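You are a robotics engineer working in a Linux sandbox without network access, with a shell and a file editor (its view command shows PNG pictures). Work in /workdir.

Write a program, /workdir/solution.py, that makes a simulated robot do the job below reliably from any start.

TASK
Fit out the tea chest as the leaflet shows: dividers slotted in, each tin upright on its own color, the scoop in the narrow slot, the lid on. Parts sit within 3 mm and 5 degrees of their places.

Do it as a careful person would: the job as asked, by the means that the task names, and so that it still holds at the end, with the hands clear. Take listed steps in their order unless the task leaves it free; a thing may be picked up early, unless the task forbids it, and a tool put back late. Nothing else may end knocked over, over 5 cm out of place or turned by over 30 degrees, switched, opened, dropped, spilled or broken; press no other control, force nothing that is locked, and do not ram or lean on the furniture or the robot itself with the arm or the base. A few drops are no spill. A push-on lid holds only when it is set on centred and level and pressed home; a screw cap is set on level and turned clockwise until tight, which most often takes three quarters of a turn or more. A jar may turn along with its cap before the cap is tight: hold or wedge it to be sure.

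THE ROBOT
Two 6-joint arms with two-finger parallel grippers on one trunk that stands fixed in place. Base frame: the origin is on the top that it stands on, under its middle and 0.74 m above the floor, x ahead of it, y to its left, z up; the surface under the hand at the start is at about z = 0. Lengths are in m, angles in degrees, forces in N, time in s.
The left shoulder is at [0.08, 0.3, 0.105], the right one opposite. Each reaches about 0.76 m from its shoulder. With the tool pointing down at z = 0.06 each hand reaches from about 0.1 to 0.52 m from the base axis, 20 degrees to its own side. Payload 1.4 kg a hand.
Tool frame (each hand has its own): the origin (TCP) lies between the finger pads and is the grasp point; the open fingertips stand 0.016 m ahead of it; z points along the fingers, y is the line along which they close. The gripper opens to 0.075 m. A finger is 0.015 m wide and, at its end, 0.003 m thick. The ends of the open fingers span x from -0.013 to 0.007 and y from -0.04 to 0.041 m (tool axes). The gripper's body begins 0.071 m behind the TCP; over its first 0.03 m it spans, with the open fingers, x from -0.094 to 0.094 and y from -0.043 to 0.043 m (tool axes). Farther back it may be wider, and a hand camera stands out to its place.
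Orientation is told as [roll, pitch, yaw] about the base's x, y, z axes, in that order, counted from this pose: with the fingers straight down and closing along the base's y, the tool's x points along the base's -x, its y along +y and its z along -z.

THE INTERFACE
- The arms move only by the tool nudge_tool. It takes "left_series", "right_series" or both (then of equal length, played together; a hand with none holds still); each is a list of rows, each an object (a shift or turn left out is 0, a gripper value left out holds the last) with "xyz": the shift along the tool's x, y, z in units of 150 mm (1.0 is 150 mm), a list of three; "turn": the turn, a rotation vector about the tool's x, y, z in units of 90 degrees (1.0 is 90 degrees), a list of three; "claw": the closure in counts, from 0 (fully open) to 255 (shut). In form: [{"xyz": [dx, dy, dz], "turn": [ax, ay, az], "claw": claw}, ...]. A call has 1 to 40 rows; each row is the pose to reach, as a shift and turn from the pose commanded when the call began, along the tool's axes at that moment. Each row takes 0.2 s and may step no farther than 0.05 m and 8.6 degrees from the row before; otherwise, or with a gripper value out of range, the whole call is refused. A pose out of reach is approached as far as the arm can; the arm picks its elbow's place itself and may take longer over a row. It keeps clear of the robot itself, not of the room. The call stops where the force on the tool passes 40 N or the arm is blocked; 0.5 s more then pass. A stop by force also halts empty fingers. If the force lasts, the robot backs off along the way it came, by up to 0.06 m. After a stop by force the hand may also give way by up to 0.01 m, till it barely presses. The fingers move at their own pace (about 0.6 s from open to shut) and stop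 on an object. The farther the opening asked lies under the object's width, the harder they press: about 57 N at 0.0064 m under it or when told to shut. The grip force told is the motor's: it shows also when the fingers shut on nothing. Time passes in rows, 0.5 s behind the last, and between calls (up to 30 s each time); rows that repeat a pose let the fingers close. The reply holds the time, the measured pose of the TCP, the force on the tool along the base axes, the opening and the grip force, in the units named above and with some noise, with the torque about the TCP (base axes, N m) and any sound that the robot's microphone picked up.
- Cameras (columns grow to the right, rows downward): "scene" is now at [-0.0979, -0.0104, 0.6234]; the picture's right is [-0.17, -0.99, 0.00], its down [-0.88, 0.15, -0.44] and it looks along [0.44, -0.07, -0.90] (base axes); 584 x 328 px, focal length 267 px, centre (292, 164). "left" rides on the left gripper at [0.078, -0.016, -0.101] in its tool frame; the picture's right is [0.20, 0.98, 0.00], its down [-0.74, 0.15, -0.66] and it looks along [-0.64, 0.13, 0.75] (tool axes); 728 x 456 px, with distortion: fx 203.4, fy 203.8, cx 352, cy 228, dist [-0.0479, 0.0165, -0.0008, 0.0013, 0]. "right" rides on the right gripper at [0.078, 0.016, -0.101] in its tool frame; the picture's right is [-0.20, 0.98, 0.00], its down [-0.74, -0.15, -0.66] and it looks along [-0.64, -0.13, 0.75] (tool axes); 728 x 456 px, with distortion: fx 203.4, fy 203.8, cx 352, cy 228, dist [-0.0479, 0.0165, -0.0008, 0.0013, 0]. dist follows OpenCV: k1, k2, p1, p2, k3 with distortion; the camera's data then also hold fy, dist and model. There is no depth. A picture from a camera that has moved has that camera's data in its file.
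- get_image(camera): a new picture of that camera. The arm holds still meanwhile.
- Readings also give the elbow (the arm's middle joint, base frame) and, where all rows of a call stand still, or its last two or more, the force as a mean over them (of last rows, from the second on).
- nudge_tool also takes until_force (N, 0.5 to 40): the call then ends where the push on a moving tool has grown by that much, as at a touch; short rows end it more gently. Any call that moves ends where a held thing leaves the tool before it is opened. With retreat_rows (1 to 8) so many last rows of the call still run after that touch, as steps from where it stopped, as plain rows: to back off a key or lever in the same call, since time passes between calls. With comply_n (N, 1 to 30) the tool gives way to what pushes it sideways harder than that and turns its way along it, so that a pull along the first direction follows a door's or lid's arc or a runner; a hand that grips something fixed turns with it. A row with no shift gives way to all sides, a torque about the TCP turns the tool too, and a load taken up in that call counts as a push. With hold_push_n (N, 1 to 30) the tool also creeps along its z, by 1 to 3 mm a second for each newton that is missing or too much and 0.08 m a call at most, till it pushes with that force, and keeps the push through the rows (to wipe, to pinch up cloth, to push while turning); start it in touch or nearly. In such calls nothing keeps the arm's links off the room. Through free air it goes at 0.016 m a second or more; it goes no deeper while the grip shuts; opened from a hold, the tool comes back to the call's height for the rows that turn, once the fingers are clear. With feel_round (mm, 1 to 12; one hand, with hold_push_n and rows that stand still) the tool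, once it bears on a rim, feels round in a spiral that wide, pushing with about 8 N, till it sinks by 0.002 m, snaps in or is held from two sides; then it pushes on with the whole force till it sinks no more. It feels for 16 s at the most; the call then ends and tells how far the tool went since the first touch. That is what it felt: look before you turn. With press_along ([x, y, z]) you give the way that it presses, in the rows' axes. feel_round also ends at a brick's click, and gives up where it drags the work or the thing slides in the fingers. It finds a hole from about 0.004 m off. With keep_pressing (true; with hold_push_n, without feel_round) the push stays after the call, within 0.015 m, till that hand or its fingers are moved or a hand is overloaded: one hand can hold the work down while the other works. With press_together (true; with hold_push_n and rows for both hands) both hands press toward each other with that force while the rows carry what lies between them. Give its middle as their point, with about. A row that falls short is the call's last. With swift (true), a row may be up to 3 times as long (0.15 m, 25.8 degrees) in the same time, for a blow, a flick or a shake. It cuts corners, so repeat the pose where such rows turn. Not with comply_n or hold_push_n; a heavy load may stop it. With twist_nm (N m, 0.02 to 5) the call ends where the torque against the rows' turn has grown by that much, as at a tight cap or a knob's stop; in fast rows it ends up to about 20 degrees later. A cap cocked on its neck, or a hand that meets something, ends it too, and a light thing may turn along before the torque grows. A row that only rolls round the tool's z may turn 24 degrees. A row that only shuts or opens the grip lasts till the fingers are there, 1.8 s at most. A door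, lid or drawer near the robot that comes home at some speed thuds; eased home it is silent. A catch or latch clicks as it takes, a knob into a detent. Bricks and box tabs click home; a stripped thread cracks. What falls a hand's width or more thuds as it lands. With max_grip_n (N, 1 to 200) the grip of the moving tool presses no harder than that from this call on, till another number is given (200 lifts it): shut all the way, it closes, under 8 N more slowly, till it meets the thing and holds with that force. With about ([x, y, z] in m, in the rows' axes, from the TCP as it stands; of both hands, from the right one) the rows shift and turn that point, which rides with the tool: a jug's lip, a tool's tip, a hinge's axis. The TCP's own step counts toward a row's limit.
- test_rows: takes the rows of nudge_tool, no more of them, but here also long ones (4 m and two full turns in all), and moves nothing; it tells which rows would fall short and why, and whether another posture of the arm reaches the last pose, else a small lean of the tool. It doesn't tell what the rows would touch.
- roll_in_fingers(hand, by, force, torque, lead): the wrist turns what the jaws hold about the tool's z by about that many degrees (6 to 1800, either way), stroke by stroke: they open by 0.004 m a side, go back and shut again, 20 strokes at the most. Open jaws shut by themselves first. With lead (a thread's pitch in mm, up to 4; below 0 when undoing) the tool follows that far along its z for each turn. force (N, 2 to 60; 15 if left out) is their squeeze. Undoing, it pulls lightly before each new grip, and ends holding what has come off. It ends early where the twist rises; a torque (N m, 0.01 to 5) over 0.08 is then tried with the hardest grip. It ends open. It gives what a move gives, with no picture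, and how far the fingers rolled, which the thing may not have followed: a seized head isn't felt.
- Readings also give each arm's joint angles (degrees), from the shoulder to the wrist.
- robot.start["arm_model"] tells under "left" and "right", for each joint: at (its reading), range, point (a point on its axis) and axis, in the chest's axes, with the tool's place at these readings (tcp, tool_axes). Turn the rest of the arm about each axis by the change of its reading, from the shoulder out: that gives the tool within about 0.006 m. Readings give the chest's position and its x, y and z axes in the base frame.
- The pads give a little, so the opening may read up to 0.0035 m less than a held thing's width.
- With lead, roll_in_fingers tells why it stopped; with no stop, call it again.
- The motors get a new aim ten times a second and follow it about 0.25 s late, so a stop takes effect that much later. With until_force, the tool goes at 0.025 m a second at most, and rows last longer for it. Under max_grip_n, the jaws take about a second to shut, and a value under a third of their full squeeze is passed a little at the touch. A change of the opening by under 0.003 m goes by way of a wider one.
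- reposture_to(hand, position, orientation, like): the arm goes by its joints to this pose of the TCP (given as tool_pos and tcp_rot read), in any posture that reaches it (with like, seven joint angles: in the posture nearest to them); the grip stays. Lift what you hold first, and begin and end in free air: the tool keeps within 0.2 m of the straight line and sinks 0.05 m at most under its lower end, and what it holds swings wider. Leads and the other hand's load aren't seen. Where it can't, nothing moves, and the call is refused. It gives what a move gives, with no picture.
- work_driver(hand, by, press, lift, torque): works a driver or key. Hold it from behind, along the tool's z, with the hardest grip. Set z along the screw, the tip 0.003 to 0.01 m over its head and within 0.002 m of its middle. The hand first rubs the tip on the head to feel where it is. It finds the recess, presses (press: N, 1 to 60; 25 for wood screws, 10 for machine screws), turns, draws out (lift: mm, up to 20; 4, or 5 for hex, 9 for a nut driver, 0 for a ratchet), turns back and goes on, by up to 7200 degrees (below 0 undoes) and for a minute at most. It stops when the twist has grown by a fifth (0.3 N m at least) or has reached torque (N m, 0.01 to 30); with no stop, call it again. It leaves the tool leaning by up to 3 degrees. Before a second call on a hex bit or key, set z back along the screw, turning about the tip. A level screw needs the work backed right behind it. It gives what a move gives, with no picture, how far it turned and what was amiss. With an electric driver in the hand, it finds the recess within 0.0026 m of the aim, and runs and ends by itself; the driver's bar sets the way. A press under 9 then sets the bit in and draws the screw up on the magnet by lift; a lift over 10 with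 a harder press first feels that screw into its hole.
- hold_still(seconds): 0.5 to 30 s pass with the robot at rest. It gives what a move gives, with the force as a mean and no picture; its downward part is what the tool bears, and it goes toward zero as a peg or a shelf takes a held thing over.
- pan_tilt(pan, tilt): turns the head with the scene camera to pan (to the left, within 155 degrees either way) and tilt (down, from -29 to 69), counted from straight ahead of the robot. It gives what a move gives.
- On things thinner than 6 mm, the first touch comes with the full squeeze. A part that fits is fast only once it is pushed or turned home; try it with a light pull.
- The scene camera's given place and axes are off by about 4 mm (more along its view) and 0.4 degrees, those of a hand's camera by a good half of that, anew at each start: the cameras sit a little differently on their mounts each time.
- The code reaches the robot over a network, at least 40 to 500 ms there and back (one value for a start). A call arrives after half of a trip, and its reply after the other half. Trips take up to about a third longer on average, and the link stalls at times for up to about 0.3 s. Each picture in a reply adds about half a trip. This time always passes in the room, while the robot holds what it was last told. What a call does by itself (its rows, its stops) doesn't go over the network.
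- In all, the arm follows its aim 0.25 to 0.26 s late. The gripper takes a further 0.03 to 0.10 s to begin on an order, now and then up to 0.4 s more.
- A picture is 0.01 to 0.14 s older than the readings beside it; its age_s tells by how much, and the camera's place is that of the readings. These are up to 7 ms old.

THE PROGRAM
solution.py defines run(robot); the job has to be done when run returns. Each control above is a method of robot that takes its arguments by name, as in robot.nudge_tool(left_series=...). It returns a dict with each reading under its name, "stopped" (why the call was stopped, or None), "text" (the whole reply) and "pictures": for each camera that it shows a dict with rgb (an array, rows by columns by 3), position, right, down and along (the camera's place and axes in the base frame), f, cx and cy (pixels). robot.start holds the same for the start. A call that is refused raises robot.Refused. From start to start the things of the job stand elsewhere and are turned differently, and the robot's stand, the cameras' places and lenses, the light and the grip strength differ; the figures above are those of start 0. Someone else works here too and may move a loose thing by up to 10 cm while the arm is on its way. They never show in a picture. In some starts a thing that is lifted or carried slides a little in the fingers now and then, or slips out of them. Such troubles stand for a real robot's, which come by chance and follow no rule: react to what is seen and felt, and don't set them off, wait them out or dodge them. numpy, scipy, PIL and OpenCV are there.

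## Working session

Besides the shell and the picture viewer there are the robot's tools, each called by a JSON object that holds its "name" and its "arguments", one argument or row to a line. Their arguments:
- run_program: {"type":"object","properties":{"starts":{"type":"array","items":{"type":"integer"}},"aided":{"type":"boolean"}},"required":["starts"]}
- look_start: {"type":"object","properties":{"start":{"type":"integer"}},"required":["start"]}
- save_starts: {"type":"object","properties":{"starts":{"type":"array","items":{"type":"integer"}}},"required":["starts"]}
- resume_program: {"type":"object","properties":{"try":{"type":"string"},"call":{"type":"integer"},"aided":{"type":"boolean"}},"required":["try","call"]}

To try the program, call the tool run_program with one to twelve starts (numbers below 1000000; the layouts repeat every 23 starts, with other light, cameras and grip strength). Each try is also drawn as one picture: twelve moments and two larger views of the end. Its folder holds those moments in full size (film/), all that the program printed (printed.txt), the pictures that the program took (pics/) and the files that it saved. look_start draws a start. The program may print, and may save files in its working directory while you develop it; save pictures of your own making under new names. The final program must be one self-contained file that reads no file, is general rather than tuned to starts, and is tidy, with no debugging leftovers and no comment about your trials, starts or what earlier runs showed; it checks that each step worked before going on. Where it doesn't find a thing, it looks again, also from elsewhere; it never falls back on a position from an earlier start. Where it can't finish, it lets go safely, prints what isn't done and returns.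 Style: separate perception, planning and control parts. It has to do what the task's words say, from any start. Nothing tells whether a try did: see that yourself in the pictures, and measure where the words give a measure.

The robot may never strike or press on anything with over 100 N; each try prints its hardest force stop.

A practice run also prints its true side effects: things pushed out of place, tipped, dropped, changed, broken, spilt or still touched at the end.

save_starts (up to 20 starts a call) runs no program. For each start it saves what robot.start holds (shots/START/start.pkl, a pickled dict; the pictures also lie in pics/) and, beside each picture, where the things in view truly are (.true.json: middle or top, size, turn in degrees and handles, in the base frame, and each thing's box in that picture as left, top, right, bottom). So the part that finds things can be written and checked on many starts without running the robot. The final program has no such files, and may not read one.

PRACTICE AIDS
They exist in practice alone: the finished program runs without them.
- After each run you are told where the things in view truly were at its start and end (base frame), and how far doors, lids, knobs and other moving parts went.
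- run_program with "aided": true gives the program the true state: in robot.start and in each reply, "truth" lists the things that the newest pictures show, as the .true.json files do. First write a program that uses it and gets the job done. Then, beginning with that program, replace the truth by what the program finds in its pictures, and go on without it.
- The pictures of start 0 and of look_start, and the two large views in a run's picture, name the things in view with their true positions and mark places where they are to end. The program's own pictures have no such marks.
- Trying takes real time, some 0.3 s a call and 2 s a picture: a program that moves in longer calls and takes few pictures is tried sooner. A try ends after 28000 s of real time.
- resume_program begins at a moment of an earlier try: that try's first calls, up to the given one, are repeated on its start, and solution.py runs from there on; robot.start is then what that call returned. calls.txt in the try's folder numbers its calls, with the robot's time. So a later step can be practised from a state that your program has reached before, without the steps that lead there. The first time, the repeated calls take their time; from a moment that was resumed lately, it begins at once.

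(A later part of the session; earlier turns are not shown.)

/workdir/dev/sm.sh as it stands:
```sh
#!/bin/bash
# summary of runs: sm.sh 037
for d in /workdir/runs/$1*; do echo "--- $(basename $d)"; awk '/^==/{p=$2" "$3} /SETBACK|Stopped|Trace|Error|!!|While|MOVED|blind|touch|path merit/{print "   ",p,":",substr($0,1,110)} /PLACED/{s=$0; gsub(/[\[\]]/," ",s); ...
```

{"name": "run_program", "arguments": {
  "starts": [184,185,186,187,188,189,190,191,192,193,194,195]
}}

```text
start 184: the program ran to its end; ended at 680 s after 297 calls; force stops 0; side effects: none; picture: runs/044_start184/film.png
truly, at the start (base frame, m): tea chest middle [0.235, -0.176, 0.023], turned 91.0 degrees; long divider middle [0.226, -0.417, 0.027], turned -87.0 degrees; short divider middle [0.19, -0.419, 0.027], turned -87.0 degrees; short divider middle [0.154, -0.421, 0.027], turned -87.0 degrees; red tea tin middle [0.317, -0.002, 0.03], turned -50.0 degrees; green tea tin middle [0.071, 0.092, 0.03], turned -37.0 degrees; blue tea tin middle [0.302, 0.17, 0.03], turned -17.0 degrees; yellow tea tin middle [0.427, 0.166, 0.03], turned 22.0 degrees; purple tea tin middle [0.067, -0.091, 0.03], turned 161.0 degrees; black tea tin middle [0.403, -0.082, 0.03], turned 121.0 degrees; tea scoop middle [0.215, 0.107, 0.009], turned 108.0 degrees; tea chest lid middle [0.37, -0.385, 0.032], turned -90.0 degrees; large tier middle [0.37, 0.37, 0.017], turned -90.0 degrees; small tier middle [0.205, 0.36, 0.017], turned -90.0 degrees; leaflet middle [0.569, -0.13, 0.133], turned -90.0 degrees; medium tier middle [0.39, 0.535, 0.017], turned -90.0 degrees
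truly, at the end (base frame, m): tea chest middle [0.235, -0.175, 0.023], turned 90.0 degrees; long divider middle [0.213, -0.175, 0.027], turned 90.0 degrees; short divider middle [0.213, -0.204, 0.027], turned 1.0 degrees; short divider middle [0.212, -0.146, 0.027], turned 0.0 degrees; red tea tin middle [0.184, -0.233, 0.038], turned -21.0 degrees; green tea tin middle [0.184, -0.175, 0.038], turned 38.0 degrees; blue tea tin middle [0.184, -0.117, 0.038], turned -33.0 degrees; yellow tea tin middle [0.242, -0.231, 0.038], turned 8.0 degrees; purple tea tin middle [0.241, -0.175, 0.038], turned 41.0 degrees; black tea tin middle [0.241, -0.118, 0.038], turned 32.0 degrees; tea scoop middle [0.292, -0.175, 0.017], turned 90.0 degrees; tea chest lid middle [0.236, -0.176, 0.07], turned -90.0 degrees

start 185: the program ran to its end; ended at 779 s after 306 calls; force stops 0; side effects: none; picture: runs/044_start185/film.png
truly, at the start (base frame, m): tea chest middle [0.378, 0.193, 0.023], turned -163.0 degrees; long divider middle [0.2, -0.03, 0.027], turned -83.0 degrees; short divider middle [0.164, -0.035, 0.027], turned -83.0 degrees; short divider middle [0.128, -0.039, 0.027], turned -83.0 degrees; red tea tin middle [0.193, 0.261, 0.03], turned -175.0 degrees; green tea tin middle [0.379, 0.578, 0.03], turned 77.0 degrees; blue tea tin middle [0.342, 0.44, 0.03], turned -100.0 degrees; yellow tea tin middle [0.599, 0.603, 0.03], turned -95.0 degrees; purple tea tin middle [0.218, 0.432, 0.03], turned -173.0 degrees; black tea tin middle [0.439, 0.371, 0.03], turned 112.0 degrees; tea scoop middle [0.134, 0.517, 0.009], turned 4.0 degrees; tea chest lid middle [0.491, -0.091, 0.032], turned -90.0 degrees; candelabra arm middle [0.349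, -0.416, 0.051], turned 0.0 degrees; candelabra arm middle [0.349, -0.463, 0.051], turned 0.0 degrees; small tier middle [0.255, 0.71, 0.017], turned -90.0 degrees; candelabra arm middle [0.349, -0.51, 0.051], turned 0.0 degrees
truly, at the end (base frame, m): tea chest middle [0.381, 0.192, 0.023], turned -162.0 degrees; tea chest lid middle [0.381, 0.193, 0.07], turned 18.0 degrees

start 186: the program ran to its end; ended at 926 s after 388 calls; force stops 0; side effects: none; picture: runs/044_start186/film.png
truly, at the start (base frame, m): tea chest middle [0.301, -0.272, 0.023], turned 6.0 degrees; long divider middle [0.221, -0.479, 0.027], turned -102.0 degrees; short divider middle [0.186, -0.471, 0.027], turned -102.0 degrees; short divider middle [0.151, -0.464, 0.027], turned -102.0 degrees; red tea tin middle [0.078, -0.075, 0.03], turned 157.0 degrees; green tea tin middle [0.313, -0.038, 0.03], turned -91.0 degrees; blue tea tin middle [0.522, 0.077, 0.03], turned 152.0 degrees; yellow tea tin middle [0.454, -0.053, 0.03], turned 106.0 degrees; purple tea tin middle [0.202, 0.062, 0.03], turned -4.0 degrees; black tea tin middle [0.131, -0.162, 0.03], turned -162.0 degrees; tea scoop middle [0.27, -0.116, 0.009], turned -166.0 degrees; tea chest lid middle [0.407, -0.564, 0.032], turned -84.0 degrees; large tier middle [0.42, 0.22, 0.017], turned -90.0 degrees; medium tier middle [0.44, 0.385, 0.017], turned -90.0 degrees; crown middle [0.275, 0.315, 0.011], turned -90.0 degrees; small tier middle [0.255, 0.21, 0.017], turned -90.0 degrees
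truly, at the end (base frame, m): tea chest middle [0.301, -0.27, 0.023], turned 6.0 degrees; long divider middle [0.298, -0.248, 0.027], turned 6.0 degrees; short divider middle [0.27, -0.251, 0.027], turned 96.0 degrees; short divider middle [0.327, -0.245, 0.027], turned 96.0 degrees; green tea tin middle [0.295, -0.219, 0.038], turned -100.0 degrees; blue tea tin middle [0.352, -0.213, 0.038], turned 141.0 degrees; yellow tea tin middle [0.246, -0.283, 0.038], turned -158.0 degrees; purple tea tin middle [0.302, -0.276, 0.038], turned -178.0 degrees; black tea tin middle [0.359, -0.269, 0.038], turned 129.0 degrees; tea scoop middle [0.306, -0.327, 0.017], turned 7.0 degrees; tea chest lid middle [0.3, -0.27, 0.07], turned 6.0 degrees

start 187: the program ran to its end; ended at 660 s after 299 calls; force stops 0; side effects: none; picture: runs/044_start187/film.png
truly, at the start (base frame, m): tea chest middle [0.232, -0.177, 0.023], turned 107.0 degrees; long divider middle [0.225, -0.432, 0.027], turned -124.0 degrees; short divider middle [0.195, -0.412, 0.027], turned -124.0 degrees; short divider middle [0.165, -0.391, 0.027], turned -124.0 degrees; red tea tin middle [0.424, -0.193, 0.03], turned 46.0 degrees; green tea tin middle [0.439, -0.111, 0.03], turned -178.0 degrees; blue tea tin middle [0.267, 0.0, 0.03], turned 43.0 degrees; yellow tea tin middle [0.418, 0.175, 0.03], turned 69.0 degrees; purple tea tin middle [0.372, 0.091, 0.03], turned 124.0 degrees; black tea tin middle [0.189, -0.019, 0.03], turned 175.0 degrees; tea scoop middle [0.092, 0.088, 0.009], turned 2.0 degrees; tea chest lid middle [0.439, -0.53, 0.032], turned -151.0 degrees; large tier middle [0.42, 0.32, 0.017], turned -90.0 degrees; small tier middle [0.255, 0.31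, 0.017], turned -90.0 degrees; divider rest middle [0.195, -0.412, 0.01], turned -124.0 degrees; crown middle [0.275, 0.415, 0.011], turned -90.0 degrees
truly, at the end (base frame, m): tea chest middle [0.233, -0.177, 0.023], turned 107.0 degrees; long divider middle [0.211, -0.184, 0.027], turned 107.0 degrees; short divider middle [0.22, -0.211, 0.027], turned -164.0 degrees; short divider middle [0.204, -0.156, 0.027], turned 16.0 degrees; red tea tin middle [0.2, -0.246, 0.038], turned -14.0 degrees; green tea tin middle [0.184, -0.193, 0.038], turned 124.0 degrees; blue tea tin middle [0.169, -0.136, 0.038], turned 59.0 degrees; yellow tea tin middle [0.255, -0.23, 0.038], turned -50.0 degrees; purple tea tin middle [0.239, -0.175, 0.038], turned 141.0 degrees; black tea tin middle [0.224, -0.12, 0.038], turned 177.0 degrees; tea chest lid middle [0.234, -0.178, 0.07], turned -73.0 degrees

start 188: the program ran to its end; ended at 741 s after 342 calls; force stops 0; side effects: tc lid is still touched; picture: runs/044_start188/film.png
truly, at the start (base frame, m): tea chest middle [0.333, 0.134, 0.023], turned -67.0 degrees; long divider middle [0.228, -0.149, 0.027], turned -62.0 degrees; short divider middle [0.196, -0.166, 0.027], turned -62.0 degrees; short divider middle [0.165, -0.183, 0.027], turned -62.0 degrees; red tea tin middle [0.415, 0.348, 0.03], turned -58.0 degrees; green tea tin middle [0.609, 0.429, 0.03], turned 130.0 degrees; blue tea tin middle [0.068, 0.098, 0.03], turned -91.0 degrees; yellow tea tin middle [0.187, 0.435, 0.03], turned -153.0 degrees; purple tea tin middle [0.15, 0.165, 0.03], turned -46.0 degrees; black tea tin middle [0.372, -0.079, 0.03], turned -105.0 degrees; tea scoop middle [0.298, 0.385, 0.009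], turned -49.0 degrees; tea chest lid middle [0.416, -0.255, 0.032], turned -86.0 degrees; candelabra arm middle [0.349, -0.516, 0.051], turned 0.0 degrees; leaflet middle [0.612, 0.126, 0.133], turned -88.0 degrees; divider rest middle [0.196, -0.166, 0.01], turned -62.0 degrees; candelabra arm middle [0.349, -0.563, 0.051], turned 0.0 degrees
truly, at the end (base frame, m): tea chest middle [0.336, 0.136, 0.023], turned -67.0 degrees; tea scoop middle [0.282, 0.115, 0.017], turned -68.0 degrees; tea chest lid middle [0.336, 0.138, 0.117], turned -68.0 degrees; leaflet middle [0.612, 0.126, 0.133], turned -88.0 degrees; divider rest middle [0.196, -0.167, 0.01], turned -62.0 degrees

start 189: the program ran to its end; ended at 646 s after 296 calls; force stops 0; side effects: none; picture: runs/044_start189/film.png
truly, at the start (base frame, m): tea chest middle [0.275, 0.008, 0.023], turned 172.0 degrees; long divider middle [0.246, -0.233, 0.027], turned -98.0 degrees; short divider middle [0.21, -0.228, 0.027], turned -98.0 degrees; short divider middle [0.175, -0.223, 0.027], turned -98.0 degrees; red tea tin middle [0.404, 0.284, 0.03], turned 77.0 degrees; green tea tin middle [0.496, 0.354, 0.03], turned 1.0 degrees; blue tea tin middle [0.437, -0.026, 0.03], turned 153.0 degrees; yellow tea tin middle [0.527, 0.282, 0.03], turned -6.0 degrees; purple tea tin middle [0.356, 0.181, 0.03], turned -25.0 degrees; black tea tin middle [0.158, 0.183, 0.03], turned 100.0 degrees; tea scoop middle [0.25, 0.207, 0.009], turned -71.0 degrees; tea chest lid middle [0.406, -0.251, 0.032], turned -89.0 degrees; divider rest middle [0.21, -0.228, 0.01], turned -98.0 degrees; large tier middle [0.42, 0.52, 0.017], turned -90.0 degrees; small tier middle [0.255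, 0.51, 0.017], turned -90.0 degrees; candelabra arm middle [0.349, -0.616, 0.051], turned 0.0 degrees
truly, at the end (base frame, m): tea chest middle [0.277, 0.012, 0.023], turned 173.0 degrees; long divider middle [0.274, -0.01, 0.027], turned 173.0 degrees; short divider middle [0.303, -0.013, 0.027], turned -97.0 degrees; short divider middle [0.246, -0.006, 0.027], turned -97.0 degrees; red tea tin middle [0.328, -0.044, 0.038], turned 24.0 degrees; green tea tin middle [0.271, -0.037, 0.038], turned -65.0 degrees; blue tea tin middle [0.214, -0.032, 0.038], turned 161.0 degrees; yellow tea tin middle [0.334, 0.013, 0.038], turned -87.0 degrees; purple tea tin middle [0.278, 0.018, 0.038], turned 88.0 degrees; black tea tin middle [0.221, 0.026, 0.038], turned 33.0 degrees; tea scoop middle [0.285, 0.069, 0.017], turned 173.0 degrees; tea chest lid middle [0.278, 0.013, 0.07], turned -7.0 degrees

start 190: the program ran to its end; ended at 1384 s after 620 calls; force stops 0; side effects: none; picture: runs/044_start190/film.png
truly, at the start (base frame, m): tea chest middle [0.296, -0.174, 0.023], turned -100.0 degrees; long divider middle [0.284, -0.458, 0.027], turned -54.0 degrees; short divider middle [0.254, -0.479, 0.027], turned -54.0 degrees; short divider middle [0.225, -0.5, 0.027], turned -54.0 degrees; red tea tin middle [0.356, 0.025, 0.03], turned -106.0 degrees; green tea tin middle [0.513, 0.118, 0.03], turned -136.0 degrees; blue tea tin middle [0.103, -0.078, 0.03], turned 104.0 degrees; yellow tea tin middle [0.423, 0.124, 0.03], turned 57.0 degrees; purple tea tin middle [0.443, -0.041, 0.03], turned -94.0 degrees; black tea tin middle [0.256, 0.009, 0.03], turned -23.0 degrees; tea scoop middle [0.073, 0.105, 0.009], turned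 26.0 degrees; tea chest lid middle [0.485, -0.531, 0.032], turned -35.0 degrees; large tier middle [0.42, 0.32, 0.017], turned -90.0 degrees; small tier middle [0.255, 0.31, 0.017], turned -90.0 degrees; crown middle [0.275, 0.415, 0.011], turned -90.0 degrees; medium tier middle [0.44, 0.485, 0.017], turned -90.0 degrees
truly, at the end (base frame, m): tea chest middle [0.296, -0.172, 0.023], turned -100.0 degrees; long divider middle [0.318, -0.176, 0.027], turned 81.0 degrees; short divider middle [0.322, -0.147, 0.027], turned -10.0 degrees; short divider middle [0.313, -0.204, 0.027], turned -10.0 degrees; red tea tin middle [0.355, -0.124, 0.038], turned -10.0 degrees; green tea tin middle [0.346, -0.18, 0.038], turned 155.0 degrees; blue tea tin middle [0.336, -0.236, 0.038], turned 49.0 degrees; yellow tea tin middle [0.423, 0.124, 0.03], turned 57.0 degrees; purple tea tin middle [0.443, -0.041, 0.03], turned -94.0 degrees; black tea tin middle [0.33, 0.019, 0.023], turned -84.0 degrees; tea scoop middle [0.073, 0.105, 0.009], turned 26.0 degrees; tea chest lid middle [0.485, -0.531, 0.032], turned -35.0 degrees; divider rest middle [0.255, -0.479, 0.01], turned -55.0 degrees; candelabra arm middle [0.349, -0.816, 0.051], turned 0.0 degrees; candelabra arm middle [0.349, -0.863, 0.051], turned 0.0 degrees; arm holder middle [0.34, -0.91, 0.03], turned -90.0 degrees

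start 191: the program ran to its end; ended at 638 s after 286 calls; force stops 0; side effects: none; picture: runs/044_start191/film.png
truly, at the start (base frame, m): tea chest middle [0.271, 0.125, 0.023], turned -88.0 degrees; long divider middle [0.197, -0.093, 0.027], turned -100.0 degrees; short divider middle [0.162, -0.086, 0.027], turned -100.0 degrees; short divider middle [0.126, -0.08, 0.027], turned -100.0 degrees; red tea tin middle [0.436, 0.175, 0.03], turned -142.0 degrees; green tea tin middle [0.386, 0.415, 0.03], turned 73.0 degrees; blue tea tin middle [0.424, 0.033, 0.03], turned 11.0 degrees; yellow tea tin middle [0.394, 0.288, 0.03], turned -10.0 degrees; purple tea tin middle [0.46, 0.469, 0.03], turned -21.0 degrees; black tea tin middle [0.31, 0.362, 0.03], turned -111.0 degrees; tea scoop middle [0.23, 0.382, 0.009], turned 91.0 degrees; tea chest lid middle [0.401, -0.165, 0.032], turned -90.0 degrees; candelabra arm middle [0.349, -0.516, 0.051], turned 0.0 degrees; leaflet middle [0.619, 0.12, 0.133], turned -90.0 degrees; candelabra arm middle [0.349, -0.563, 0.051], turned 0.0 degrees; candelabra arm middle [0.349, -0.61, 0.051], turned 0.0 degrees
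truly, at the end (base frame, m): tea chest middle [0.272, 0.126, 0.023], turned -87.0 degrees; long divider middle [0.294, 0.127, 0.027], turned -87.0 degrees; short divider middle [0.293, 0.155, 0.027], turned 3.0 degrees; short divider middle [0.296, 0.098, 0.027], turned 3.0 degrees; red tea tin middle [0.32, 0.185, 0.038], turned -125.0 degrees; green tea tin middle [0.322, 0.13, 0.038], turned -14.0 degrees; blue tea tin middle [0.326, 0.073, 0.038], turned -61.0 degrees; yellow tea tin middle [0.263, 0.181, 0.038], turned 24.0 degrees; purple tea tin middle [0.265, 0.125, 0.038], turned -122.0 degrees; black tea tin middle [0.269, 0.069, 0.038], turned -138.0 degrees; tea scoop middle [0.215, 0.122, 0.017], turned -87.0 degrees; tea chest lid middle [0.272, 0.125, 0.07], turned -87.0 degrees

start 192: the program ran to its end; ended at 720 s after 302 calls; force stops 0; side effects: none; picture: runs/044_start192/film.png
truly, at the start (base frame, m): tea chest middle [0.261, -0.021, 0.023], turned 83.0 degrees; long divider middle [0.247, -0.229, 0.027], turned -94.0 degrees; short divider middle [0.211, -0.227, 0.027], turned -94.0 degrees; short divider middle [0.175, -0.224, 0.027], turned -94.0 degrees; red tea tin middle [0.424, 0.084, 0.03], turned -6.0 degrees; green tea tin middle [0.392, 0.223, 0.03], turned 75.0 degrees; blue tea tin middle [0.445, -0.11, 0.03], turned -131.0 degrees; yellow tea tin middle [0.207, 0.186, 0.03], turned 43.0 degrees; purple tea tin middle [0.477, 0.357, 0.03], turned 39.0 degrees; black tea tin middle [0.359, 0.387, 0.03], turned -110.0 degrees; tea scoop middle [0.208, 0.311, 0.009], turned 33.0 degrees; tea chest lid middle [0.435, -0.335, 0.032], turned 65.0 degrees; divider rest middle [0.211, -0.227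, 0.01], turned -94.0 degrees; large tier middle [0.42, 0.52, 0.017], turned -90.0 degrees; small tier middle [0.255, 0.51, 0.017], turned -90.0 degrees; candelabra arm middle [0.349, -0.616, 0.051], turned 0.0 degrees
truly, at the end (base frame, m): tea chest middle [0.263, -0.021, 0.023], turned 84.0 degrees; long divider middle [0.241, -0.019, 0.027], turned -96.0 degrees; short divider middle [0.238, -0.047, 0.027], turned 174.0 degrees; short divider middle [0.243, 0.009, 0.027], turned 174.0 degrees; red tea tin middle [0.207, -0.072, 0.038], turned -27.0 degrees; green tea tin middle [0.212, -0.017, 0.038], turned -49.0 degrees; blue tea tin middle [0.218, 0.041, 0.038], turned -77.0 degrees; yellow tea tin middle [0.263, -0.077, 0.038], turned -7.0 degrees; purple tea tin middle [0.27, -0.021, 0.038], turned -26.0 degrees; black tea tin middle [0.274, 0.035, 0.038], turned -100.0 degrees; tea scoop middle [0.322, -0.026, 0.017], turned 85.0 degrees; tea chest lid middle [0.263, -0.022, 0.07], turned 84.0 degrees

start 193: the program ran to its end; ended at 1100 s after 495 calls; force stops 0; side effects: none; picture: runs/044_start193/film.png
truly, at the start (base frame, m): tea chest middle [0.254, 0.184, 0.023], turned 11.0 degrees; long divider middle [0.303, -0.063, 0.027], turned -118.0 degrees; short divider middle [0.271, -0.046, 0.027], turned -118.0 degrees; short divider middle [0.24, -0.028, 0.027], turned -118.0 degrees; red tea tin middle [0.185, 0.375, 0.03], turned -148.0 degrees; green tea tin middle [0.378, 0.426, 0.03], turned 89.0 degrees; blue tea tin middle [0.451, 0.54, 0.03], turned -3.0 degrees; yellow tea tin middle [0.271, 0.398, 0.03], turned -16.0 degrees; purple tea tin middle [0.221, 0.562, 0.03], turned 143.0 degrees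; black tea tin middle [0.629, 0.542, 0.03], turned -104.0 degrees; tea scoop middle [0.103, 0.463, 0.009], turned -19.0 degrees; tea chest lid middle [0.463, -0.097, 0.032], turned -4.0 degrees; candelabra arm middle [0.349, -0.416, 0.051], turned 0.0 degrees; candelabra arm middle [0.349, -0.463, 0.051], turned 0.0 degrees; small tier middle [0.255, 0.71, 0.017], turned -90.0 degrees; candelabra arm middle [0.349, -0.51, 0.051], turned 0.0 degrees
truly, at the end (base frame, m): tea chest middle [0.256, 0.184, 0.023], turned 12.0 degrees; long divider middle [0.252, 0.206, 0.027], turned 11.0 degrees; short divider middle [0.224, 0.2, 0.027], turned -78.0 degrees; short divider middle [0.28, 0.212, 0.027], turned -78.0 degrees; red tea tin middle [0.19, 0.222, 0.038], turned -108.0 degrees; green tea tin middle [0.246, 0.233, 0.038], turned 22.0 degrees; blue tea tin middle [0.302, 0.246, 0.038], turned -66.0 degrees; yellow tea tin middle [0.202, 0.166, 0.038], turned -169.0 degrees; purple tea tin middle [0.256, 0.177, 0.038], turned -54.0 degrees; black tea tin middle [0.312, 0.189, 0.038], turned -138.0 degrees; tea scoop middle [0.268, 0.125, 0.017], turned 10.0 degrees; tea chest lid middle [0.256, 0.184, 0.07], turned 12.0 degrees

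start 194: the program ran to its end; ended at 606 s after 275 calls; force stops 0; side effects: none; picture: runs/044_start194/film.png
truly, at the start (base frame, m): tea chest middle [0.29, 0.098, 0.023], turned 167.0 degrees; long divider middle [0.257, -0.138, 0.027], turned -106.0 degrees; short divider middle [0.222, -0.128, 0.027], turned -106.0 degrees; short divider middle [0.188, -0.118, 0.027], turned -106.0 degrees; red tea tin middle [0.085, 0.139, 0.03], turned 46.0 degrees; green tea tin middle [0.518, 0.468, 0.03], turned -101.0 degrees; blue tea tin middle [0.475, 0.103, 0.03], turned 89.0 degrees; yellow tea tin middle [0.182, 0.488, 0.03], turned -172.0 degrees; purple tea tin middle [0.455, 0.208, 0.03], turned 166.0 degrees; black tea tin middle [0.323, 0.389, 0.03], turned 133.0 degrees; tea scoop middle [0.219, 0.352, 0.009], turned 81.0 degrees; tea chest lid middle [0.407, -0.134, 0.032], turned -94.0 degrees; candelabra arm middle [0.349, -0.516, 0.051], turned 0.0 degrees; divider rest middle [0.222, -0.128, 0.01], turned -106.0 degrees; leaflet middle [0.619, 0.12, 0.133], turned -90.0 degrees; candelabra arm middle [0.349, -0.563, 0.051], turned 0.0 degrees
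truly, at the end (base frame, m): tea chest middle [0.288, 0.096, 0.023], turned 166.0 degrees; long divider middle [0.283, 0.075, 0.027], turned -14.0 degrees; short divider middle [0.31, 0.068, 0.027], turned -105.0 degrees; short divider middle [0.255, 0.082, 0.027], turned -104.0 degrees; red tea tin middle [0.33, 0.033, 0.038], turned 92.0 degrees; green tea tin middle [0.275, 0.048, 0.038], turned -86.0 degrees; blue tea tin middle [0.22, 0.062, 0.038], turned 29.0 degrees; yellow tea tin middle [0.345, 0.089, 0.038], turned 159.0 degrees; purple tea tin middle [0.29, 0.104, 0.038], turned -163.0 degrees; black tea tin middle [0.234, 0.117, 0.038], turned 149.0 degrees; tea scoop middle [0.303, 0.154, 0.017], turned 166.0 degrees; tea chest lid middle [0.289, 0.097, 0.07], turned -14.0 degrees

start 195: the program ran to its end; ended at 717 s after 295 calls; force stops 0; side effects: none; picture: runs/044_start195/film.png
truly, at the start (base frame, m): tea chest middle [0.384, -0.01, 0.023], turned 89.0 degrees; long divider middle [0.255, -0.186, 0.027], turned -83.0 degrees; short divider middle [0.219, -0.191, 0.027], turned -83.0 degrees; short divider middle [0.183, -0.195, 0.027], turned -83.0 degrees; red tea tin middle [0.522, 0.348, 0.03], turned -175.0 degrees; green tea tin middle [0.152, 0.201, 0.03], turned -144.0 degrees; blue tea tin middle [0.213, 0.05, 0.03], turned 110.0 degrees; yellow tea tin middle [0.43, 0.354, 0.03], turned 46.0 degrees; purple tea tin middle [0.399, 0.272, 0.03], turned 74.0 degrees; black tea tin middle [0.397, 0.198, 0.03], turned -101.0 degrees; tea scoop middle [0.279, 0.19, 0.009], turned -118.0 degrees; tea chest lid middle [0.478, -0.354, 0.032], turned -172.0 degrees; divider rest middle [0.219, -0.191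, 0.01], turned -83.0 degrees; large tier middle [0.42, 0.52, 0.017], turned -90.0 degrees; small tier middle [0.255, 0.51, 0.017], turned -90.0 degrees; candelabra arm middle [0.349, -0.616, 0.051], turned 0.0 degrees
truly, at the end (base frame, m): tea chest middle [0.384, -0.009, 0.023], turned 89.0 degrees; long divider middle [0.362, -0.009, 0.027], turned -91.0 degrees; short divider middle [0.361, -0.037, 0.027], turned 179.0 degrees; short divider middle [0.362, 0.02, 0.027], turned 178.0 degrees; red tea tin middle [0.332, -0.064, 0.038], turned 140.0 degrees; green tea tin middle [0.333, -0.007, 0.038], turned -102.0 degrees; blue tea tin middle [0.334, 0.05, 0.038], turned 109.0 degrees; yellow tea tin middle [0.389, -0.064, 0.038], turned -14.0 degrees; purple tea tin middle [0.39, -0.009, 0.038], turned 29.0 degrees; black tea tin middle [0.392, 0.048, 0.038], turned -101.0 degrees; tea scoop middle [0.444, -0.01, 0.017], turned 89.0 degrees; tea chest lid middle [0.384, -0.01, 0.07], turned -91.0 degrees
```

```bash
cd /workdir/dev; ./sm.sh 044 30
```

```text
--- 044_start184
      1     first short :      MOVED 1
      1     second short :      MOVED 1
      1     green tin :   path merit [35, 39, 43, 43, 43, 43, 43, 43, 41, 41, 41, 43, 43, 43, 45, 45, 45, 44, 44, 44, 41, 41, 41] [81.
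      1     scoop  :      MOVED 1.6
      1    placed:  0.7 0.6 0.7 1.1 0.5 0.2 0.3 0.5 0.6 1.1 2.0 | relays 2 | real 855
--- 044_start185
      1     lid  :   path merit [19, 15, 11, 20, 2, 5, 16, 2, 7, 14, 4, 4, 7, 4, 5, 5, 5, 5, 5, 5, 7, 7, 7] [25. 48. 40. 76. -1. 
      1    placed:  0.5 0.8 0.7 0.8 0.8 0.5 0.5 0.7 0.8 0.6 1.1 | relays 4 | real 948
--- 044_start186
     11     scoop  :      MOVED 1
      1     scoop  :   SETBACK the scoop doesn't go in
      8     scoop  :      MOVED 1
      1    placed:  0.1 0.6 0.6 0.3 0.3 0.6 0.9 0.8 1.1 0.8 1.0 | relays 4 | real 1082
--- 044_start187
      1     first short :      MOVED 1
      1     second short :      MOVED 1
      1     scoop  :   path merit [2, 8, 15, 31, 2, 24, 40, 4, 27, 33, 14, 37, 45, 16, 45, 44, 28, 44, 42, 32, 1042, 1042, 1043] [ 
      1     scoop  :   path merit [20, 25, 30, 12, 45, 35, 15, 44, 40, 24, 42, 41, 27, 39, 44, 38, 40, 45, 43, 43, 1038, 1040, 1046
      1     scoop  :      MOVED 1
      1    placed:  1.1 0.3 0.1 1.6 1.7 1.0 1.7 0.9 0.4 1.5 2.0 | relays 2 | real 904
--- 044_start188
      1     second short :      MOVED 1
      1     blue tin :   path merit [2, 1, 2, 24, 2, 2, 14, 2, 2, 24, 2, 2, 6, 2, 2, 2, 2, 2, 2, 2, 1003, 1003, 1003] [-34.  13.  99.
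      1     scoop  :      MOVED 1
      1     lid  :   SETBACK the chest has to be measured anew
      1     lid  :   SETBACK there is no room to set the lid down
      1     lid  :   SETBACK the chest has to be measured anew
      1     lid  :   SETBACK there is no room to set the lid down
      1     lid  :   SETBACK the chest has to be measured anew
      1     lid  :   SETBACK there is no room to set the lid down
      1     lid  :   SETBACK the chest has to be measured anew
      1     lid  :   SETBACK there is no room to set the lid down
      1     lid  :   SETBACK the chest has to be measured anew
      1     lid  :   SETBACK there is no room to set the lid down
      1     lid  :   SETBACK the chest has to be measured anew
      1     lid  :   SETBACK there is no room to set the lid down
      1     lid  :   SETBACK the chest has to be measured anew
      1     lid  :   SETBACK there is no room to set the lid down
      1     lid  :   SETBACK the chest has to be measured anew
      1     lid  : Stopped, as the chest has to be measured anew.
      3     lid  : While withdrawing, there is no room to set the lid down.
      1    placed:  0.6 0.4 0.7 0.3 2.5 0.4 1.0 2.0 0.9 0.2 0.6 0.3 | relays 3 | real 988
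--- 044_start189
      1     long divider :      MOVED 1
      2     first short :      MOVED 1
      1     second short :      MOVED 1
      1     scoop  :   path merit [21, 12, 7, 7, 7, 7, 7, 7, 1002, 1002, 1001, 1001, 1002, 1002, 1000, 1000, 1000, 1000, 1000, 1000
      1    placed:  0.2 0.3 0.2 0.5 0.4 1.0 0.8 0.3 1.3 1.2 0.8 | relays 2 | real 772
--- 044_start190
      1     black tin :   !! 179 stopped in row 7 (right hand): the held thing left the tool; the commanded pose is now the measured o
      1     black tin :   SETBACK the right arm was stopped: stopped in row 7 (right hand): the held thing left the tool; the commande
     13     black tin :   SETBACK the black tin isn't where it was
      4     black tin :   SETBACK the black tin can't be found
      1     black tin : Traceback (most recent call last):
      1     black tin :     if s._n>620: raise RuntimeError('dev cap')
      1     black tin : RuntimeError: dev cap
      1    placed:  1.0 0.6 0.5 0.1 0.6 0.1 | relays 3 | real 1254
--- 044_start191
      3     scoop  :      MOVED 1
      1    placed:  1.0 0.6 0.4 1.1 1.5 0.9 0.5 0.7 1.0 1.1 1.3 | relays  | real 758
--- 044_start192
      1     scoop  :   path merit [23, 14, 9, 9, 9, 9, 9, 10, 2, 2, 2, 1002, 1002, 1002, 1000, 1000, 1000, 1000, 1000, 1000, 1000, 
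      1    placed:  0.4 0.6 0.5 0.2 1.6 0.1 0.7 0.5 1.0 1.1 0.4 | relays 2 | real 905
--- 044_start193
      1     long divider :      MOVED 1
      1     green tin :   !! 185 stopped in row 8 (left hand): the held thing left the tool; the commanded pose is now the measured on
      1     green tin :   SETBACK the left arm was stopped: stopped in row 8 (left hand): the held thing left the tool; the commanded 
      1     red tin :   path merit [13, 5, 1000, 1000, 1000, 1000, 1000, 1000, 1000, 1000, 1000, 1000, 1000, 1000, 1000, 1000, 1000,
      1     black tin :   path merit [37, 37, 37, 33, 37, 37, 27, 37, 37, 27, 37, 37, 24, 37, 1035, 1019, 1037, 1027, 1019, 1037, 1013
      1     purple tin :   path merit [2, 1, 2, 2, 2, 2, 2, 2, 3, 3, 3, 3, 3, 3, 4, 4, 4, 1004, 1004, 1004, 1005, 1005, 1005] [-43.  -5
      1     purple tin :      MOVED 1
     11     scoop  :      MOVED 1
      1     scoop  :   SETBACK the scoop doesn't go in
      3     scoop  :      MOVED 1
      1    placed:  1.3 0.7 0.6 2.3 0.4 0.7 0.5 1.2 2.3 1.8 0.6 1.2 0.3 | relays 2 | real 1310
--- 044_start194
      1     first short :      MOVED 1
      1     first short :      MOVED 1.6
      1    placed:  0.3 0.1 0.6 0.5 1.0 0.7 0.6 0.9 0.4 0.3 0.6 | relays  | real 764
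--- 044_start195
      1     long divider :      MOVED 1
      1     first short :      MOVED 1
      1     scoop  :      MOVED 1
      1    placed:  0.5 0.4 0.3 1.2 0.7 0.8 0.9 0.2 1.3 1.7 0.9 | relays  | real 853
```

```bash
cd /workdir/runs; awk '/== black/{f=1} f' 044_start190/trace.txt | head -50 | cut -c1-260; sed -n 170,186p 044_start190/calls.txt | cut -c1-250
```

```text
== black tin
  plan black tin -1  0.87
    [172] black tin r0 sup 0.46 n 43 d [-4.7 -1.9  3.8] [-0.3 -0.1  0. ]
    [172] black tin r0.04 sup 0.92 n 83 d [-4.6 -1.9  3.9] [-0.5 -0.8  0. ]
    [174] black tin r0 sup 0.94 n 84 d [ 1.  -0.2  3. ] [-0.3 -0.7 -0. ]
    [177] black tin r0 sup 0.98 n 64 d [ 0.7 -0.2  2.9] [-0.5 -0.7 -0. ]
  width 0.0452 held vs plan [ 0.3 -0.  -0.5] [ 0.3 -0.4 -0.1] [60. 29. 82. 70. -1.  0.]
  plan black tin -1  1.12
  seat [ 17.  -3. 119.  64.  -0.  12.]
  !! 179 stopped in row 7 (right hand): the held thing left the tool; the commanded pose is now the measured one
  SETBACK the right arm was stopped: stopped in row 7 (right hand): the held thing left the tool; the commanded pose is now the measured one
  plan black tin -1  0.93
    [182] black tin r0 sup 0.15 n 14 d [-3.4 -3.9 -3. ] [-0.7  0.8 -0. ]
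    [182] black tin r0.04 sup 0.39 n 35 d [-8.2 24.4 -2.6] [-0.7 -0.6 -0. ]
    [182] black tin r0.13 sup 0.33 n 31 d [ 22.1 -83.4  -1.1] [4.3 0.6 2.6]
  SETBACK the black tin isn't where it was
  find 188 {'bla': np.float64(1.29)}
  plan black tin -1  1.0
    [195] black tin r0 sup 0.25 n 23 d [ -4.7  -5.9 -17. ] [ 1.5 -0.2  0. ]
    [195] black tin r0.04 sup 0.32 n 29 d [ -5.7  -6.5 -21. ] [ 1.8 -0.6 -0. ]
    [195] black tin r0.13 sup 0.32 n 29 d [ -5.7  -6.5 -21. ] [ 1.8 -0.6 -0. ]
  SETBACK the black tin isn't where it was
  find 201 {'bla': np.float64(1.13)}
  find 207 {'bla': np.float64(1.13)}
  find 209 {'bla': np.float64(1.13)}
  find 211 {'bla': np.float64(1.13)}
  find 213 {'bla': np.float64(1.13)}
  find 215 {'bla': np.float64(1.13)}
  find 217 {'bla': np.float64(1.13)}
  find 219 {'bla': np.float64(1.13)}
  find 221 {'bla': np.float64(1.13)}
  plan black tin -1  1.02
    [223] black tin r0 sup 0.26 n 23 d [ -3.5  -6.8 -13.4] [-0.   2.4  0. ]
    [223] black tin r0.04 sup 0.36 n 33 d [-11.7  -8.8 -20.6] [ 2.2  2.9 -0. ]
    [223] black tin r0.13 sup 0.36 n 33 d [-11.7  -8.8 -20.6] [ 2.2  2.9 -0. ]
  SETBACK the black tin isn't where it was
  find 229 {'bla': np.float64(0.93)}
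  find 235 {'bla': np.float64(0.93)}
  find 237 {'bla': np.float64(0.93)}
  find 239 {'bla': np.float64(0.93)}
  find 241 {'bla': np.float64(0.93)}
  find 243 {'bla': np.float64(0.93)}
  find 245 {'bla': np.float64(0.93)}
  find 247 {'bla': np.float64(0.93)}
  find 249 {'bla': np.float64(0.93)}
  plan black tin -1  1.0
    [251] black tin r0 sup 0.27 n 24 d [ -4.5  -5.5 -13.3] [ 1.5  0.3 -0. ]
    [251] black tin r0.04 sup 0.38 n 35 d [-11.6  -3.7 -21.9] [ 2.2 -1.4 -0. ]
    [251] black tin r0.13 sup 0.38 n 35 d [-11.6  -3.7 -21.9] [ 2.2 -1.4 -0. ]
  SETBACK the black tin isn't where it was
170 377.6 s get_image
171 383.9 s nudge_tool
172 384.0 s get_image
173 386.7 s nudge_tool
174 386.8 s get_image
175 388.5 s nudge_tool
176 389.9 s nudge_tool
177 390.0 s get_image
178 392.3 s nudge_tool
179 394.6 s nudge_tool
180 396.1 s reposture_to
181 399.5 s nudge_tool
182 399.6 s get_image
183 401.3 s nudge_tool
184 402.9 s nudge_tool
185 411.5 s nudge_tool
186 413.9 s nudge_tool
```

```bash
cd /workdir/runs; awk '/== scoop/{f=1} f' 044_start188/trace.txt | head -90 | cut -c1-220
```

```text
== scoop
  plan scoop 1  3.83
    [262] scoop r0 sup 0.08 n 15 d [-3.5  3.  -2.5] [-0.3  0.1 -0.8]
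    [262] scoop r0.04 sup 0.80 n 141 d [-6.  15.1 -1.1] [ 3.9  0.2 -4.9]
      free vs standing [ 0.1  1.2 -1. ] [3.9 0.3 0.3]
    [264] scoop r0 sup 0.84 n 125 d [ 1.  -0.2 -1.8] [0.8 0.8 0.5]
      free vs standing [ 1.4  0.5 -1.8] [0.8 0.8 0.3]
    [267] scoop r0 sup 0.95 n 47 d [ 1.7  1.1 -3.5] [0.1 0.4 0.4]
      free vs standing [ 0.   0.2 -3.4] [ 0.1  0.4 -0.3]
  width 0.013 held vs plan [-2.3  1.1 -0.7] [-0.1 -0.2 -0.9] [ 10.   5. 123.  52.  -0.  60.]
  plan scoop 1  5.69
  seat [-44.  16. 108.  56.   0.  24.]
    [270] held 0.46 n 21 | 0.83 n 39 [-0.5  0.  -0.1] [-0.   5.6  0. ] | 0.94 n 43 [-0.5  0.  -2.2] [0.  3.7 0. ]
     MOVED 1
    [270] chest r0 sup 0.83 n 296 d [-0.8  2.4  1.8] [-0.1  0.1  0.1]
    [272] held 0.66 n 30 | 0.64 n 30 [-0.1  0.  -0. ] [-0.  -1.1  0. ] | 0.66 n 30 [ 0.1  0.  -1.2] [-0. -3.  0.]
    [272] chest r0 sup 0.76 n 302 d [-0.2 -0.5  0.7] [-0.6  0.4  0. ]
    [274] held 0.72 n 34 | 0.79 n 37 [-0.2  0.  -0. ] [-0.  -1.1  0. ] | 0.81 n 38 [-0.3  0.   0.1] [-0.  -0.9  0. ]
    [274] chest r0 sup 0.75 n 255 d [ 0.1 -0.2  1.1] [-0.1 -0.3  0.1]
   line [-0.75  0.8   0.07] [-0.25  0.69 -0.07] top 1.0 chest [334.6 140.7] -67.0
    [276] held 0.58 n 27 | 0.57 n 27 [-0.3 -0.   0. ] [ 0.  2. -0.] | 0.60 n 28 [-0.6  0.   0.8] [-0.   3.1  0. ]
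    [276] chest r0 sup 0.80 n 283 d [ 0.4 -1.4 -0.1] [-0.2  0.4 -0.2]
   sink 30 [-0.97  0.67  0.09] [-0.01 -0.24 -0.11] top 0.4 chest [333.8 139.5] -67.2
    [278] held 0.53 n 24 | 0.70 n 33 [0.6 0.  0.1] [-0.  -2.3  0. ] | 0.70 n 33 [0.5 0.  2. ] [-0.  -0.8  0. ]
    [278] chest r0 sup 0.69 n 211 d [-0.3 -0.8 -1.4] [-0.1  0.7 -0.1]
   sink 1 [-1.   -0.39  3.26] [-0.26 -0.36 -0.21] top 3.8 chest [333.2 138.9] -67.3
    [280] held 0.63 n 29 | 0.66 n 31 [ 0.5  0.  -0. ] [-0.  -0.8  0. ] | 0.70 n 33 [ 0.7  0.  -1.1] [-0.  -1.9  0. ]
    [280] chest r0 sup 0.67 n 166 d [ 0.   0.3 -0. ] [ 0.3 -0.2  0. ]
   centre [-1.29 -0.54 -0.  ] [-0.57  0.62 -0.25] top 0.9 chest [333.4 139.5] -67.2
    [282] held 0.58 n 27 | 0.66 n 31 [0.5 0.  0. ] [-0. -1.  0.] | 0.68 n 32 [0.6 0.  0.4] [-0.  -0.6  0. ]
    [282] chest r0 sup 0.67 n 167 d [ 0.3 -0.  -0.3] [ 0.1  0.1 -0. ]
   centre [-0.9 -0.4  0.4] [-0.7   0.68 -0.22] top 1.4 chest [333.4 139.3] -67.3
    [285] chest r0 sup 0.80 n 274 d [0.2 0.5 1.4] [-0.1 -0.4 -0. ]
    [285] scoop within sup 0.74 n 63 [-0.45  0.4  -0.06] [ 0.1 -0.1 -0.5]
    [285] blue tin within sup 0.92 n 58 [ 0.33 -0.55  0.23] [-0.1  0.   0. ]
    [285] green tin within sup 0.87 n 55 [-0.33  0.17  0.42] [ 0.  0. -0.]
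    [285] red tin within sup 0.90 n 58 [-0.57 -0.43  0.09] [-0.2 -0.1 -0. ]
    [285] black tin within sup 0.00 n 0 [-1.03  1.73 -0.39] [0.2 0.  0. ]
    [285] purple tin within sup 0.86 n 59 [-0.48 -0.54  0.25] [-0.1 -0.  -0. ]
    [285] yellow tin within sup 0.82 n 63 [-0.49  0.13 -0.17] [-0.1  0.3 -0. ]
  PLACED [-0.45  0.4  -0.06] [ 0.12 -0.06 -0.52]
== lid
  plan lid -1  5.27
    [290] chest r0 sup 0.40 n 161 d [-3.6  0.7  1.8] [0.4 0.9 0.5]
    [290] chest r0.04 sup 0.74 n 297 d [-3.6  9.5  2.5] [0.5 0.6 0.6]
    [292] lid r0 sup 0.92 n 253 d [-3.6 -5.2  1.9] [0.5 0.7 2.1]
    [294] lid r0 sup 0.92 n 248 d [0.3 0.3 0. ] [0.3 0.6 0.1]
    [297] lid r0 sup 0.88 n 232 d [-0.   0.2 -0.5] [0.3 0.4 0.1]
  width 0.0228 held vs plan [-0.9 -0.1 -0.1] [-0.   0.1  0. ] [  5.   8. 111.  40. -12. -28.]
  plan lid -1 relay 9.47
    [300] held 0.82 n 218 | 0.84 n 222 [ 0.  -0.3  0. ] [-0.1 -0.1  0.1] | 0.84 n 222 [ 0.  -0.3  0. ] [-0.1 -0.1  0.1]
  plan lid 1  3.43
    [309] chest r0 sup 0.44 n 168 d [ 3.2 -0.7  2. ] [ 0.1 -1.2  0.2]
    [309] chest r0.04 sup 0.82 n 337 d [ 3.1 -4.3  2.2] [ 0.1 -1.1  0.1]
    [311] lid r0 sup 1.00 n 262 d [0.5 3.7 2.8] [ 0.7  0.3 -0.5]
    [313] lid r0 sup 0.98 n 278 d [0.3 1.1 2.4] [ 0.7 -0.1 -0. ]
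    [316] lid r0 sup 0.95 n 256 d [0.1 0.1 1.9] [ 0.5 -0.2  0.1]
  width 0.0228 held vs plan [-0.4  0.6  0.7] [-0.4  0.1 -0.1] [-55.  42.  62.  55.  -9. -23.]
  plan lid 1  2.43
  seat [-30.  -2. 113.  46.   3.   6.]
  viewpoints [np.float64(0.09), np.float64(0.11), np.float64(0.15)] 23
  check 0.99 113 0.0037
    [321] held 0.98 n 264 | 0.97 n 263 [ 0. -0.  0.] [0.  0.1 0. ] | 0.97 n 263 [ 0. -0.  0.] [-0.   0.1  0. ]
    [323] held 0.98 n 264 | 0.98 n 265 [-0. -0.  0.] [0.  0.1 0. ] | 0.98 n 265 [-0. -0.  0.] [0.  0.1 0. ]
    [326] held 0.96 n 258 | 0.96 n 260 [ 0. -0.  0.] [-0. -0.  0.] | 0.96 n 259 [ 0.  -0.   0.1] [-0. -0.  0.]
   hover [-4.   -3.37 -0.38] [ 2.19 -2.33 -0.01] top 6.9 chest [335.6 141.4] -67.0
   stage [-2.27 -3.46  9.03] [ 2.25 -2.43 -0.01] top 16.5 chest [335.6 141.4] -67.0
   stage [-0.2   1.56 10.82] [ 1.83 -1.69 -0.52] top 16.4 chest [335.6 141.4] -67.0
   stage [0.52 1.71 4.6 ] [-0.44  0.61 -0.56] top 6.3 chest [335.6 141.4] -67.0
   stage [1.16 0.83 1.21] [-0.55  0.43 -0.47] top 2.8 chest [335.6 141.4] -67.0
    [334] lid r0 sup 0.98 n 230 d [ 1.7 -0.5  4.5] [ 0.3  2.3 -0.2]
    [334] lid r0.01 sup 0.98 n 230 d [ 1.7 -0.5  4.5] [ 0.3  2.3 -0.2]
  PLACED [0.29 0.14 3.23] [ 0.03  2.23 -0.37]
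  plan lid 1  0.11
    [336] lid r0 sup 0.97 n 212 d [ 2.2 -0.6  1.3] [ 0.4 -0.5  0. ]
    [336] lid r0.01 sup 0.97 n 213 d [ 2.2 -0.6  1.3] [ 0.4 -0.5  0. ]
  RECHECK [ 2.54 -0.45  4.45] [ 0.42  1.73 -0.34]
    [338] lid r0 sup 0.96 n 214 d [-0.4  0.2 -0.4] [ 0.  -0.  -0.1]
    [338] lid r0.01 sup 0.96 n 214 d [-0.4  0.2 -0.4] [ 0.  -0.  -0.1]
    [341] lid r0 sup 0.96 n 199 d [-0.1  0.  -0.6] [-0.1  0.   0.1]
    [341] lid r0.01 sup 0.96 n 199 d [-0.1  0.  -0.6] [-0.1  0.   0.1]
  width 0.0228 held vs plan [0.6 0.4 0.1] [-0.6 -0.3 -0.3] [-30.  11.  96.  64.   3.   7.]
  plan lid 1  0.0
  seat [-31.  13.  94.  65.   1.   6.]
  SETBACK the chest has to be measured anew
  SETBACK there is no room to set the lid down
  plan lid 1  0.0
  seat [-31.  13.  94.  65.   1.   6.]
  SETBACK the chest has to be measured anew
  SETBACK there is no room to set the lid down
```

View /workdir/runs/044_start190/film.png

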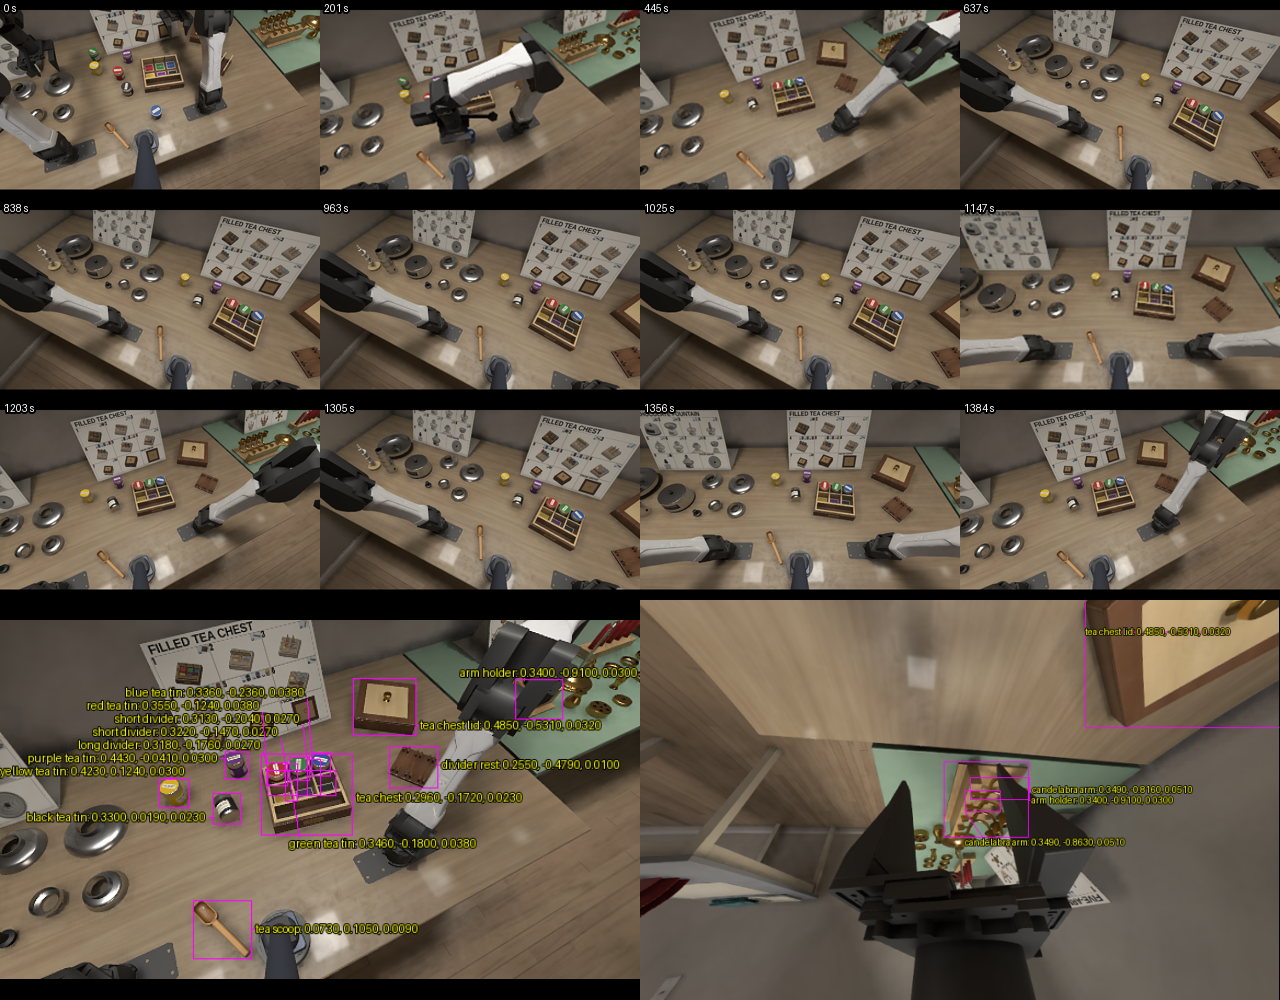

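```bash
cd /workdir/runs; ls -d 0[2-4]* | wc -l; for f in */trace.txt; do awk -v f=$f '/^==/{p=$2" "$3} /left the tool/&&/!!/{print f,p,":",substr($0,1,60)} /slipped out/{print f,p,":",substr($0,1,60)}' $f; done; awk '/== green/{f=1} f' 044_start193/trace.txt | head -20 | cut -c1-200
```

```text
91
018_start5/trace.txt  :   !! 99 stopped in row 6 (right hand): the held thing left t
020_start9/trace.txt  :   SETBACK the lid slipped out
037_start76/trace.txt lid  :   !! 586 stopped in row 8 (right hand): the held thing left 
038_start81/trace.txt red tin :   !! 143 stopped in row 8 (left hand): the held thing left t
038_start81/trace.txt red tin :   !! 153 stopped in row 8 (left hand): the held thing left t
038_start88/trace.txt yellow tin :   !! 270 stopped in row 15 (left hand): the held thing left 
044_start190/trace.txt black tin :   !! 179 stopped in row 7 (right hand): the held thing left 
044_start193/trace.txt green tin :   !! 185 stopped in row 8 (left hand): the held thing left t
== green tin
  plan green tin 1  0.9
    [179] green tin r0 sup 0.67 n 60 d [-2.1  9.9 -0.5] [0.1 0.1 0. ]
    [179] green tin r0.04 sup 0.67 n 60 d [-2.1 10.4 -0.4] [ 0.6  0.  -0. ]
    [179] green tin r0.13 sup 0.67 n 60 d [-2.1 10.4 -0.4] [ 0.6  0.  -0. ]
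    [181] green tin r0 sup 0.77 n 70 d [-0.2  0.5 -1. ] [ 0.4  0.  -0. ]
    [184] green tin r0 sup 0.80 n 55 d [-0.4  0.1 -2.4] [ 0.2 -0.  -0. ]
  width 0.0454 held vs plan [0.4 0.3 2.3] [-0.1 -0.2 -0.2] [ 25.  25.  89.  67.   0. -35.]
  !! 185 stopped in row 8 (left hand): the held thing left the tool; the commanded pose is now the measured one
  SETBACK the left arm was stopped: stopped in row 8 (left hand): the held thing left the tool; the commanded pose is now the measured one
  plan green tin 1  0.9
    [190] green tin r0 sup 0.75 n 69 d [ 3.9 -0.5 -0.3] [0.1 0.1 0. ]
    [192] green tin r0 sup 0.78 n 72 d [-0.1  0.6 -1.2] [ 0.2 -0.   0. ]
    [195] green tin r0 sup 0.85 n 58 d [-0.5 -0.1 -2.6] [ 0.3 -0.1 -0. ]
  width 0.0454 held vs plan [0.7 0.3 0.4] [-0.1 -0.  -0.2] [ 25.  25.  89.  66.  -0. -34.]
  plan green tin 1  0.62
  seat [-18.  -5. 122.  63.   0. -14.]
    [198] held 0.74 n 50 | 0.74 n 49 [0.1 0.  0.1] [-0.  -0.4  0. ] | 0.74 n 49 [0.1 0.  0.3] [-0.  -0.4  0. ]
    [198] chest r0 sup 0.72 n 875 d [ 0.8 -0.1  1.2] [-0.2 -0.3  0.3]
    [200] held 0.76 n 51 | 0.77 n 52 [ 0.1  0.  -0.1] [-0.   0.6  0. ] | 0.76 n 51 [ 0.3  0.  -0.3] [0.  0.6 0. ]
```

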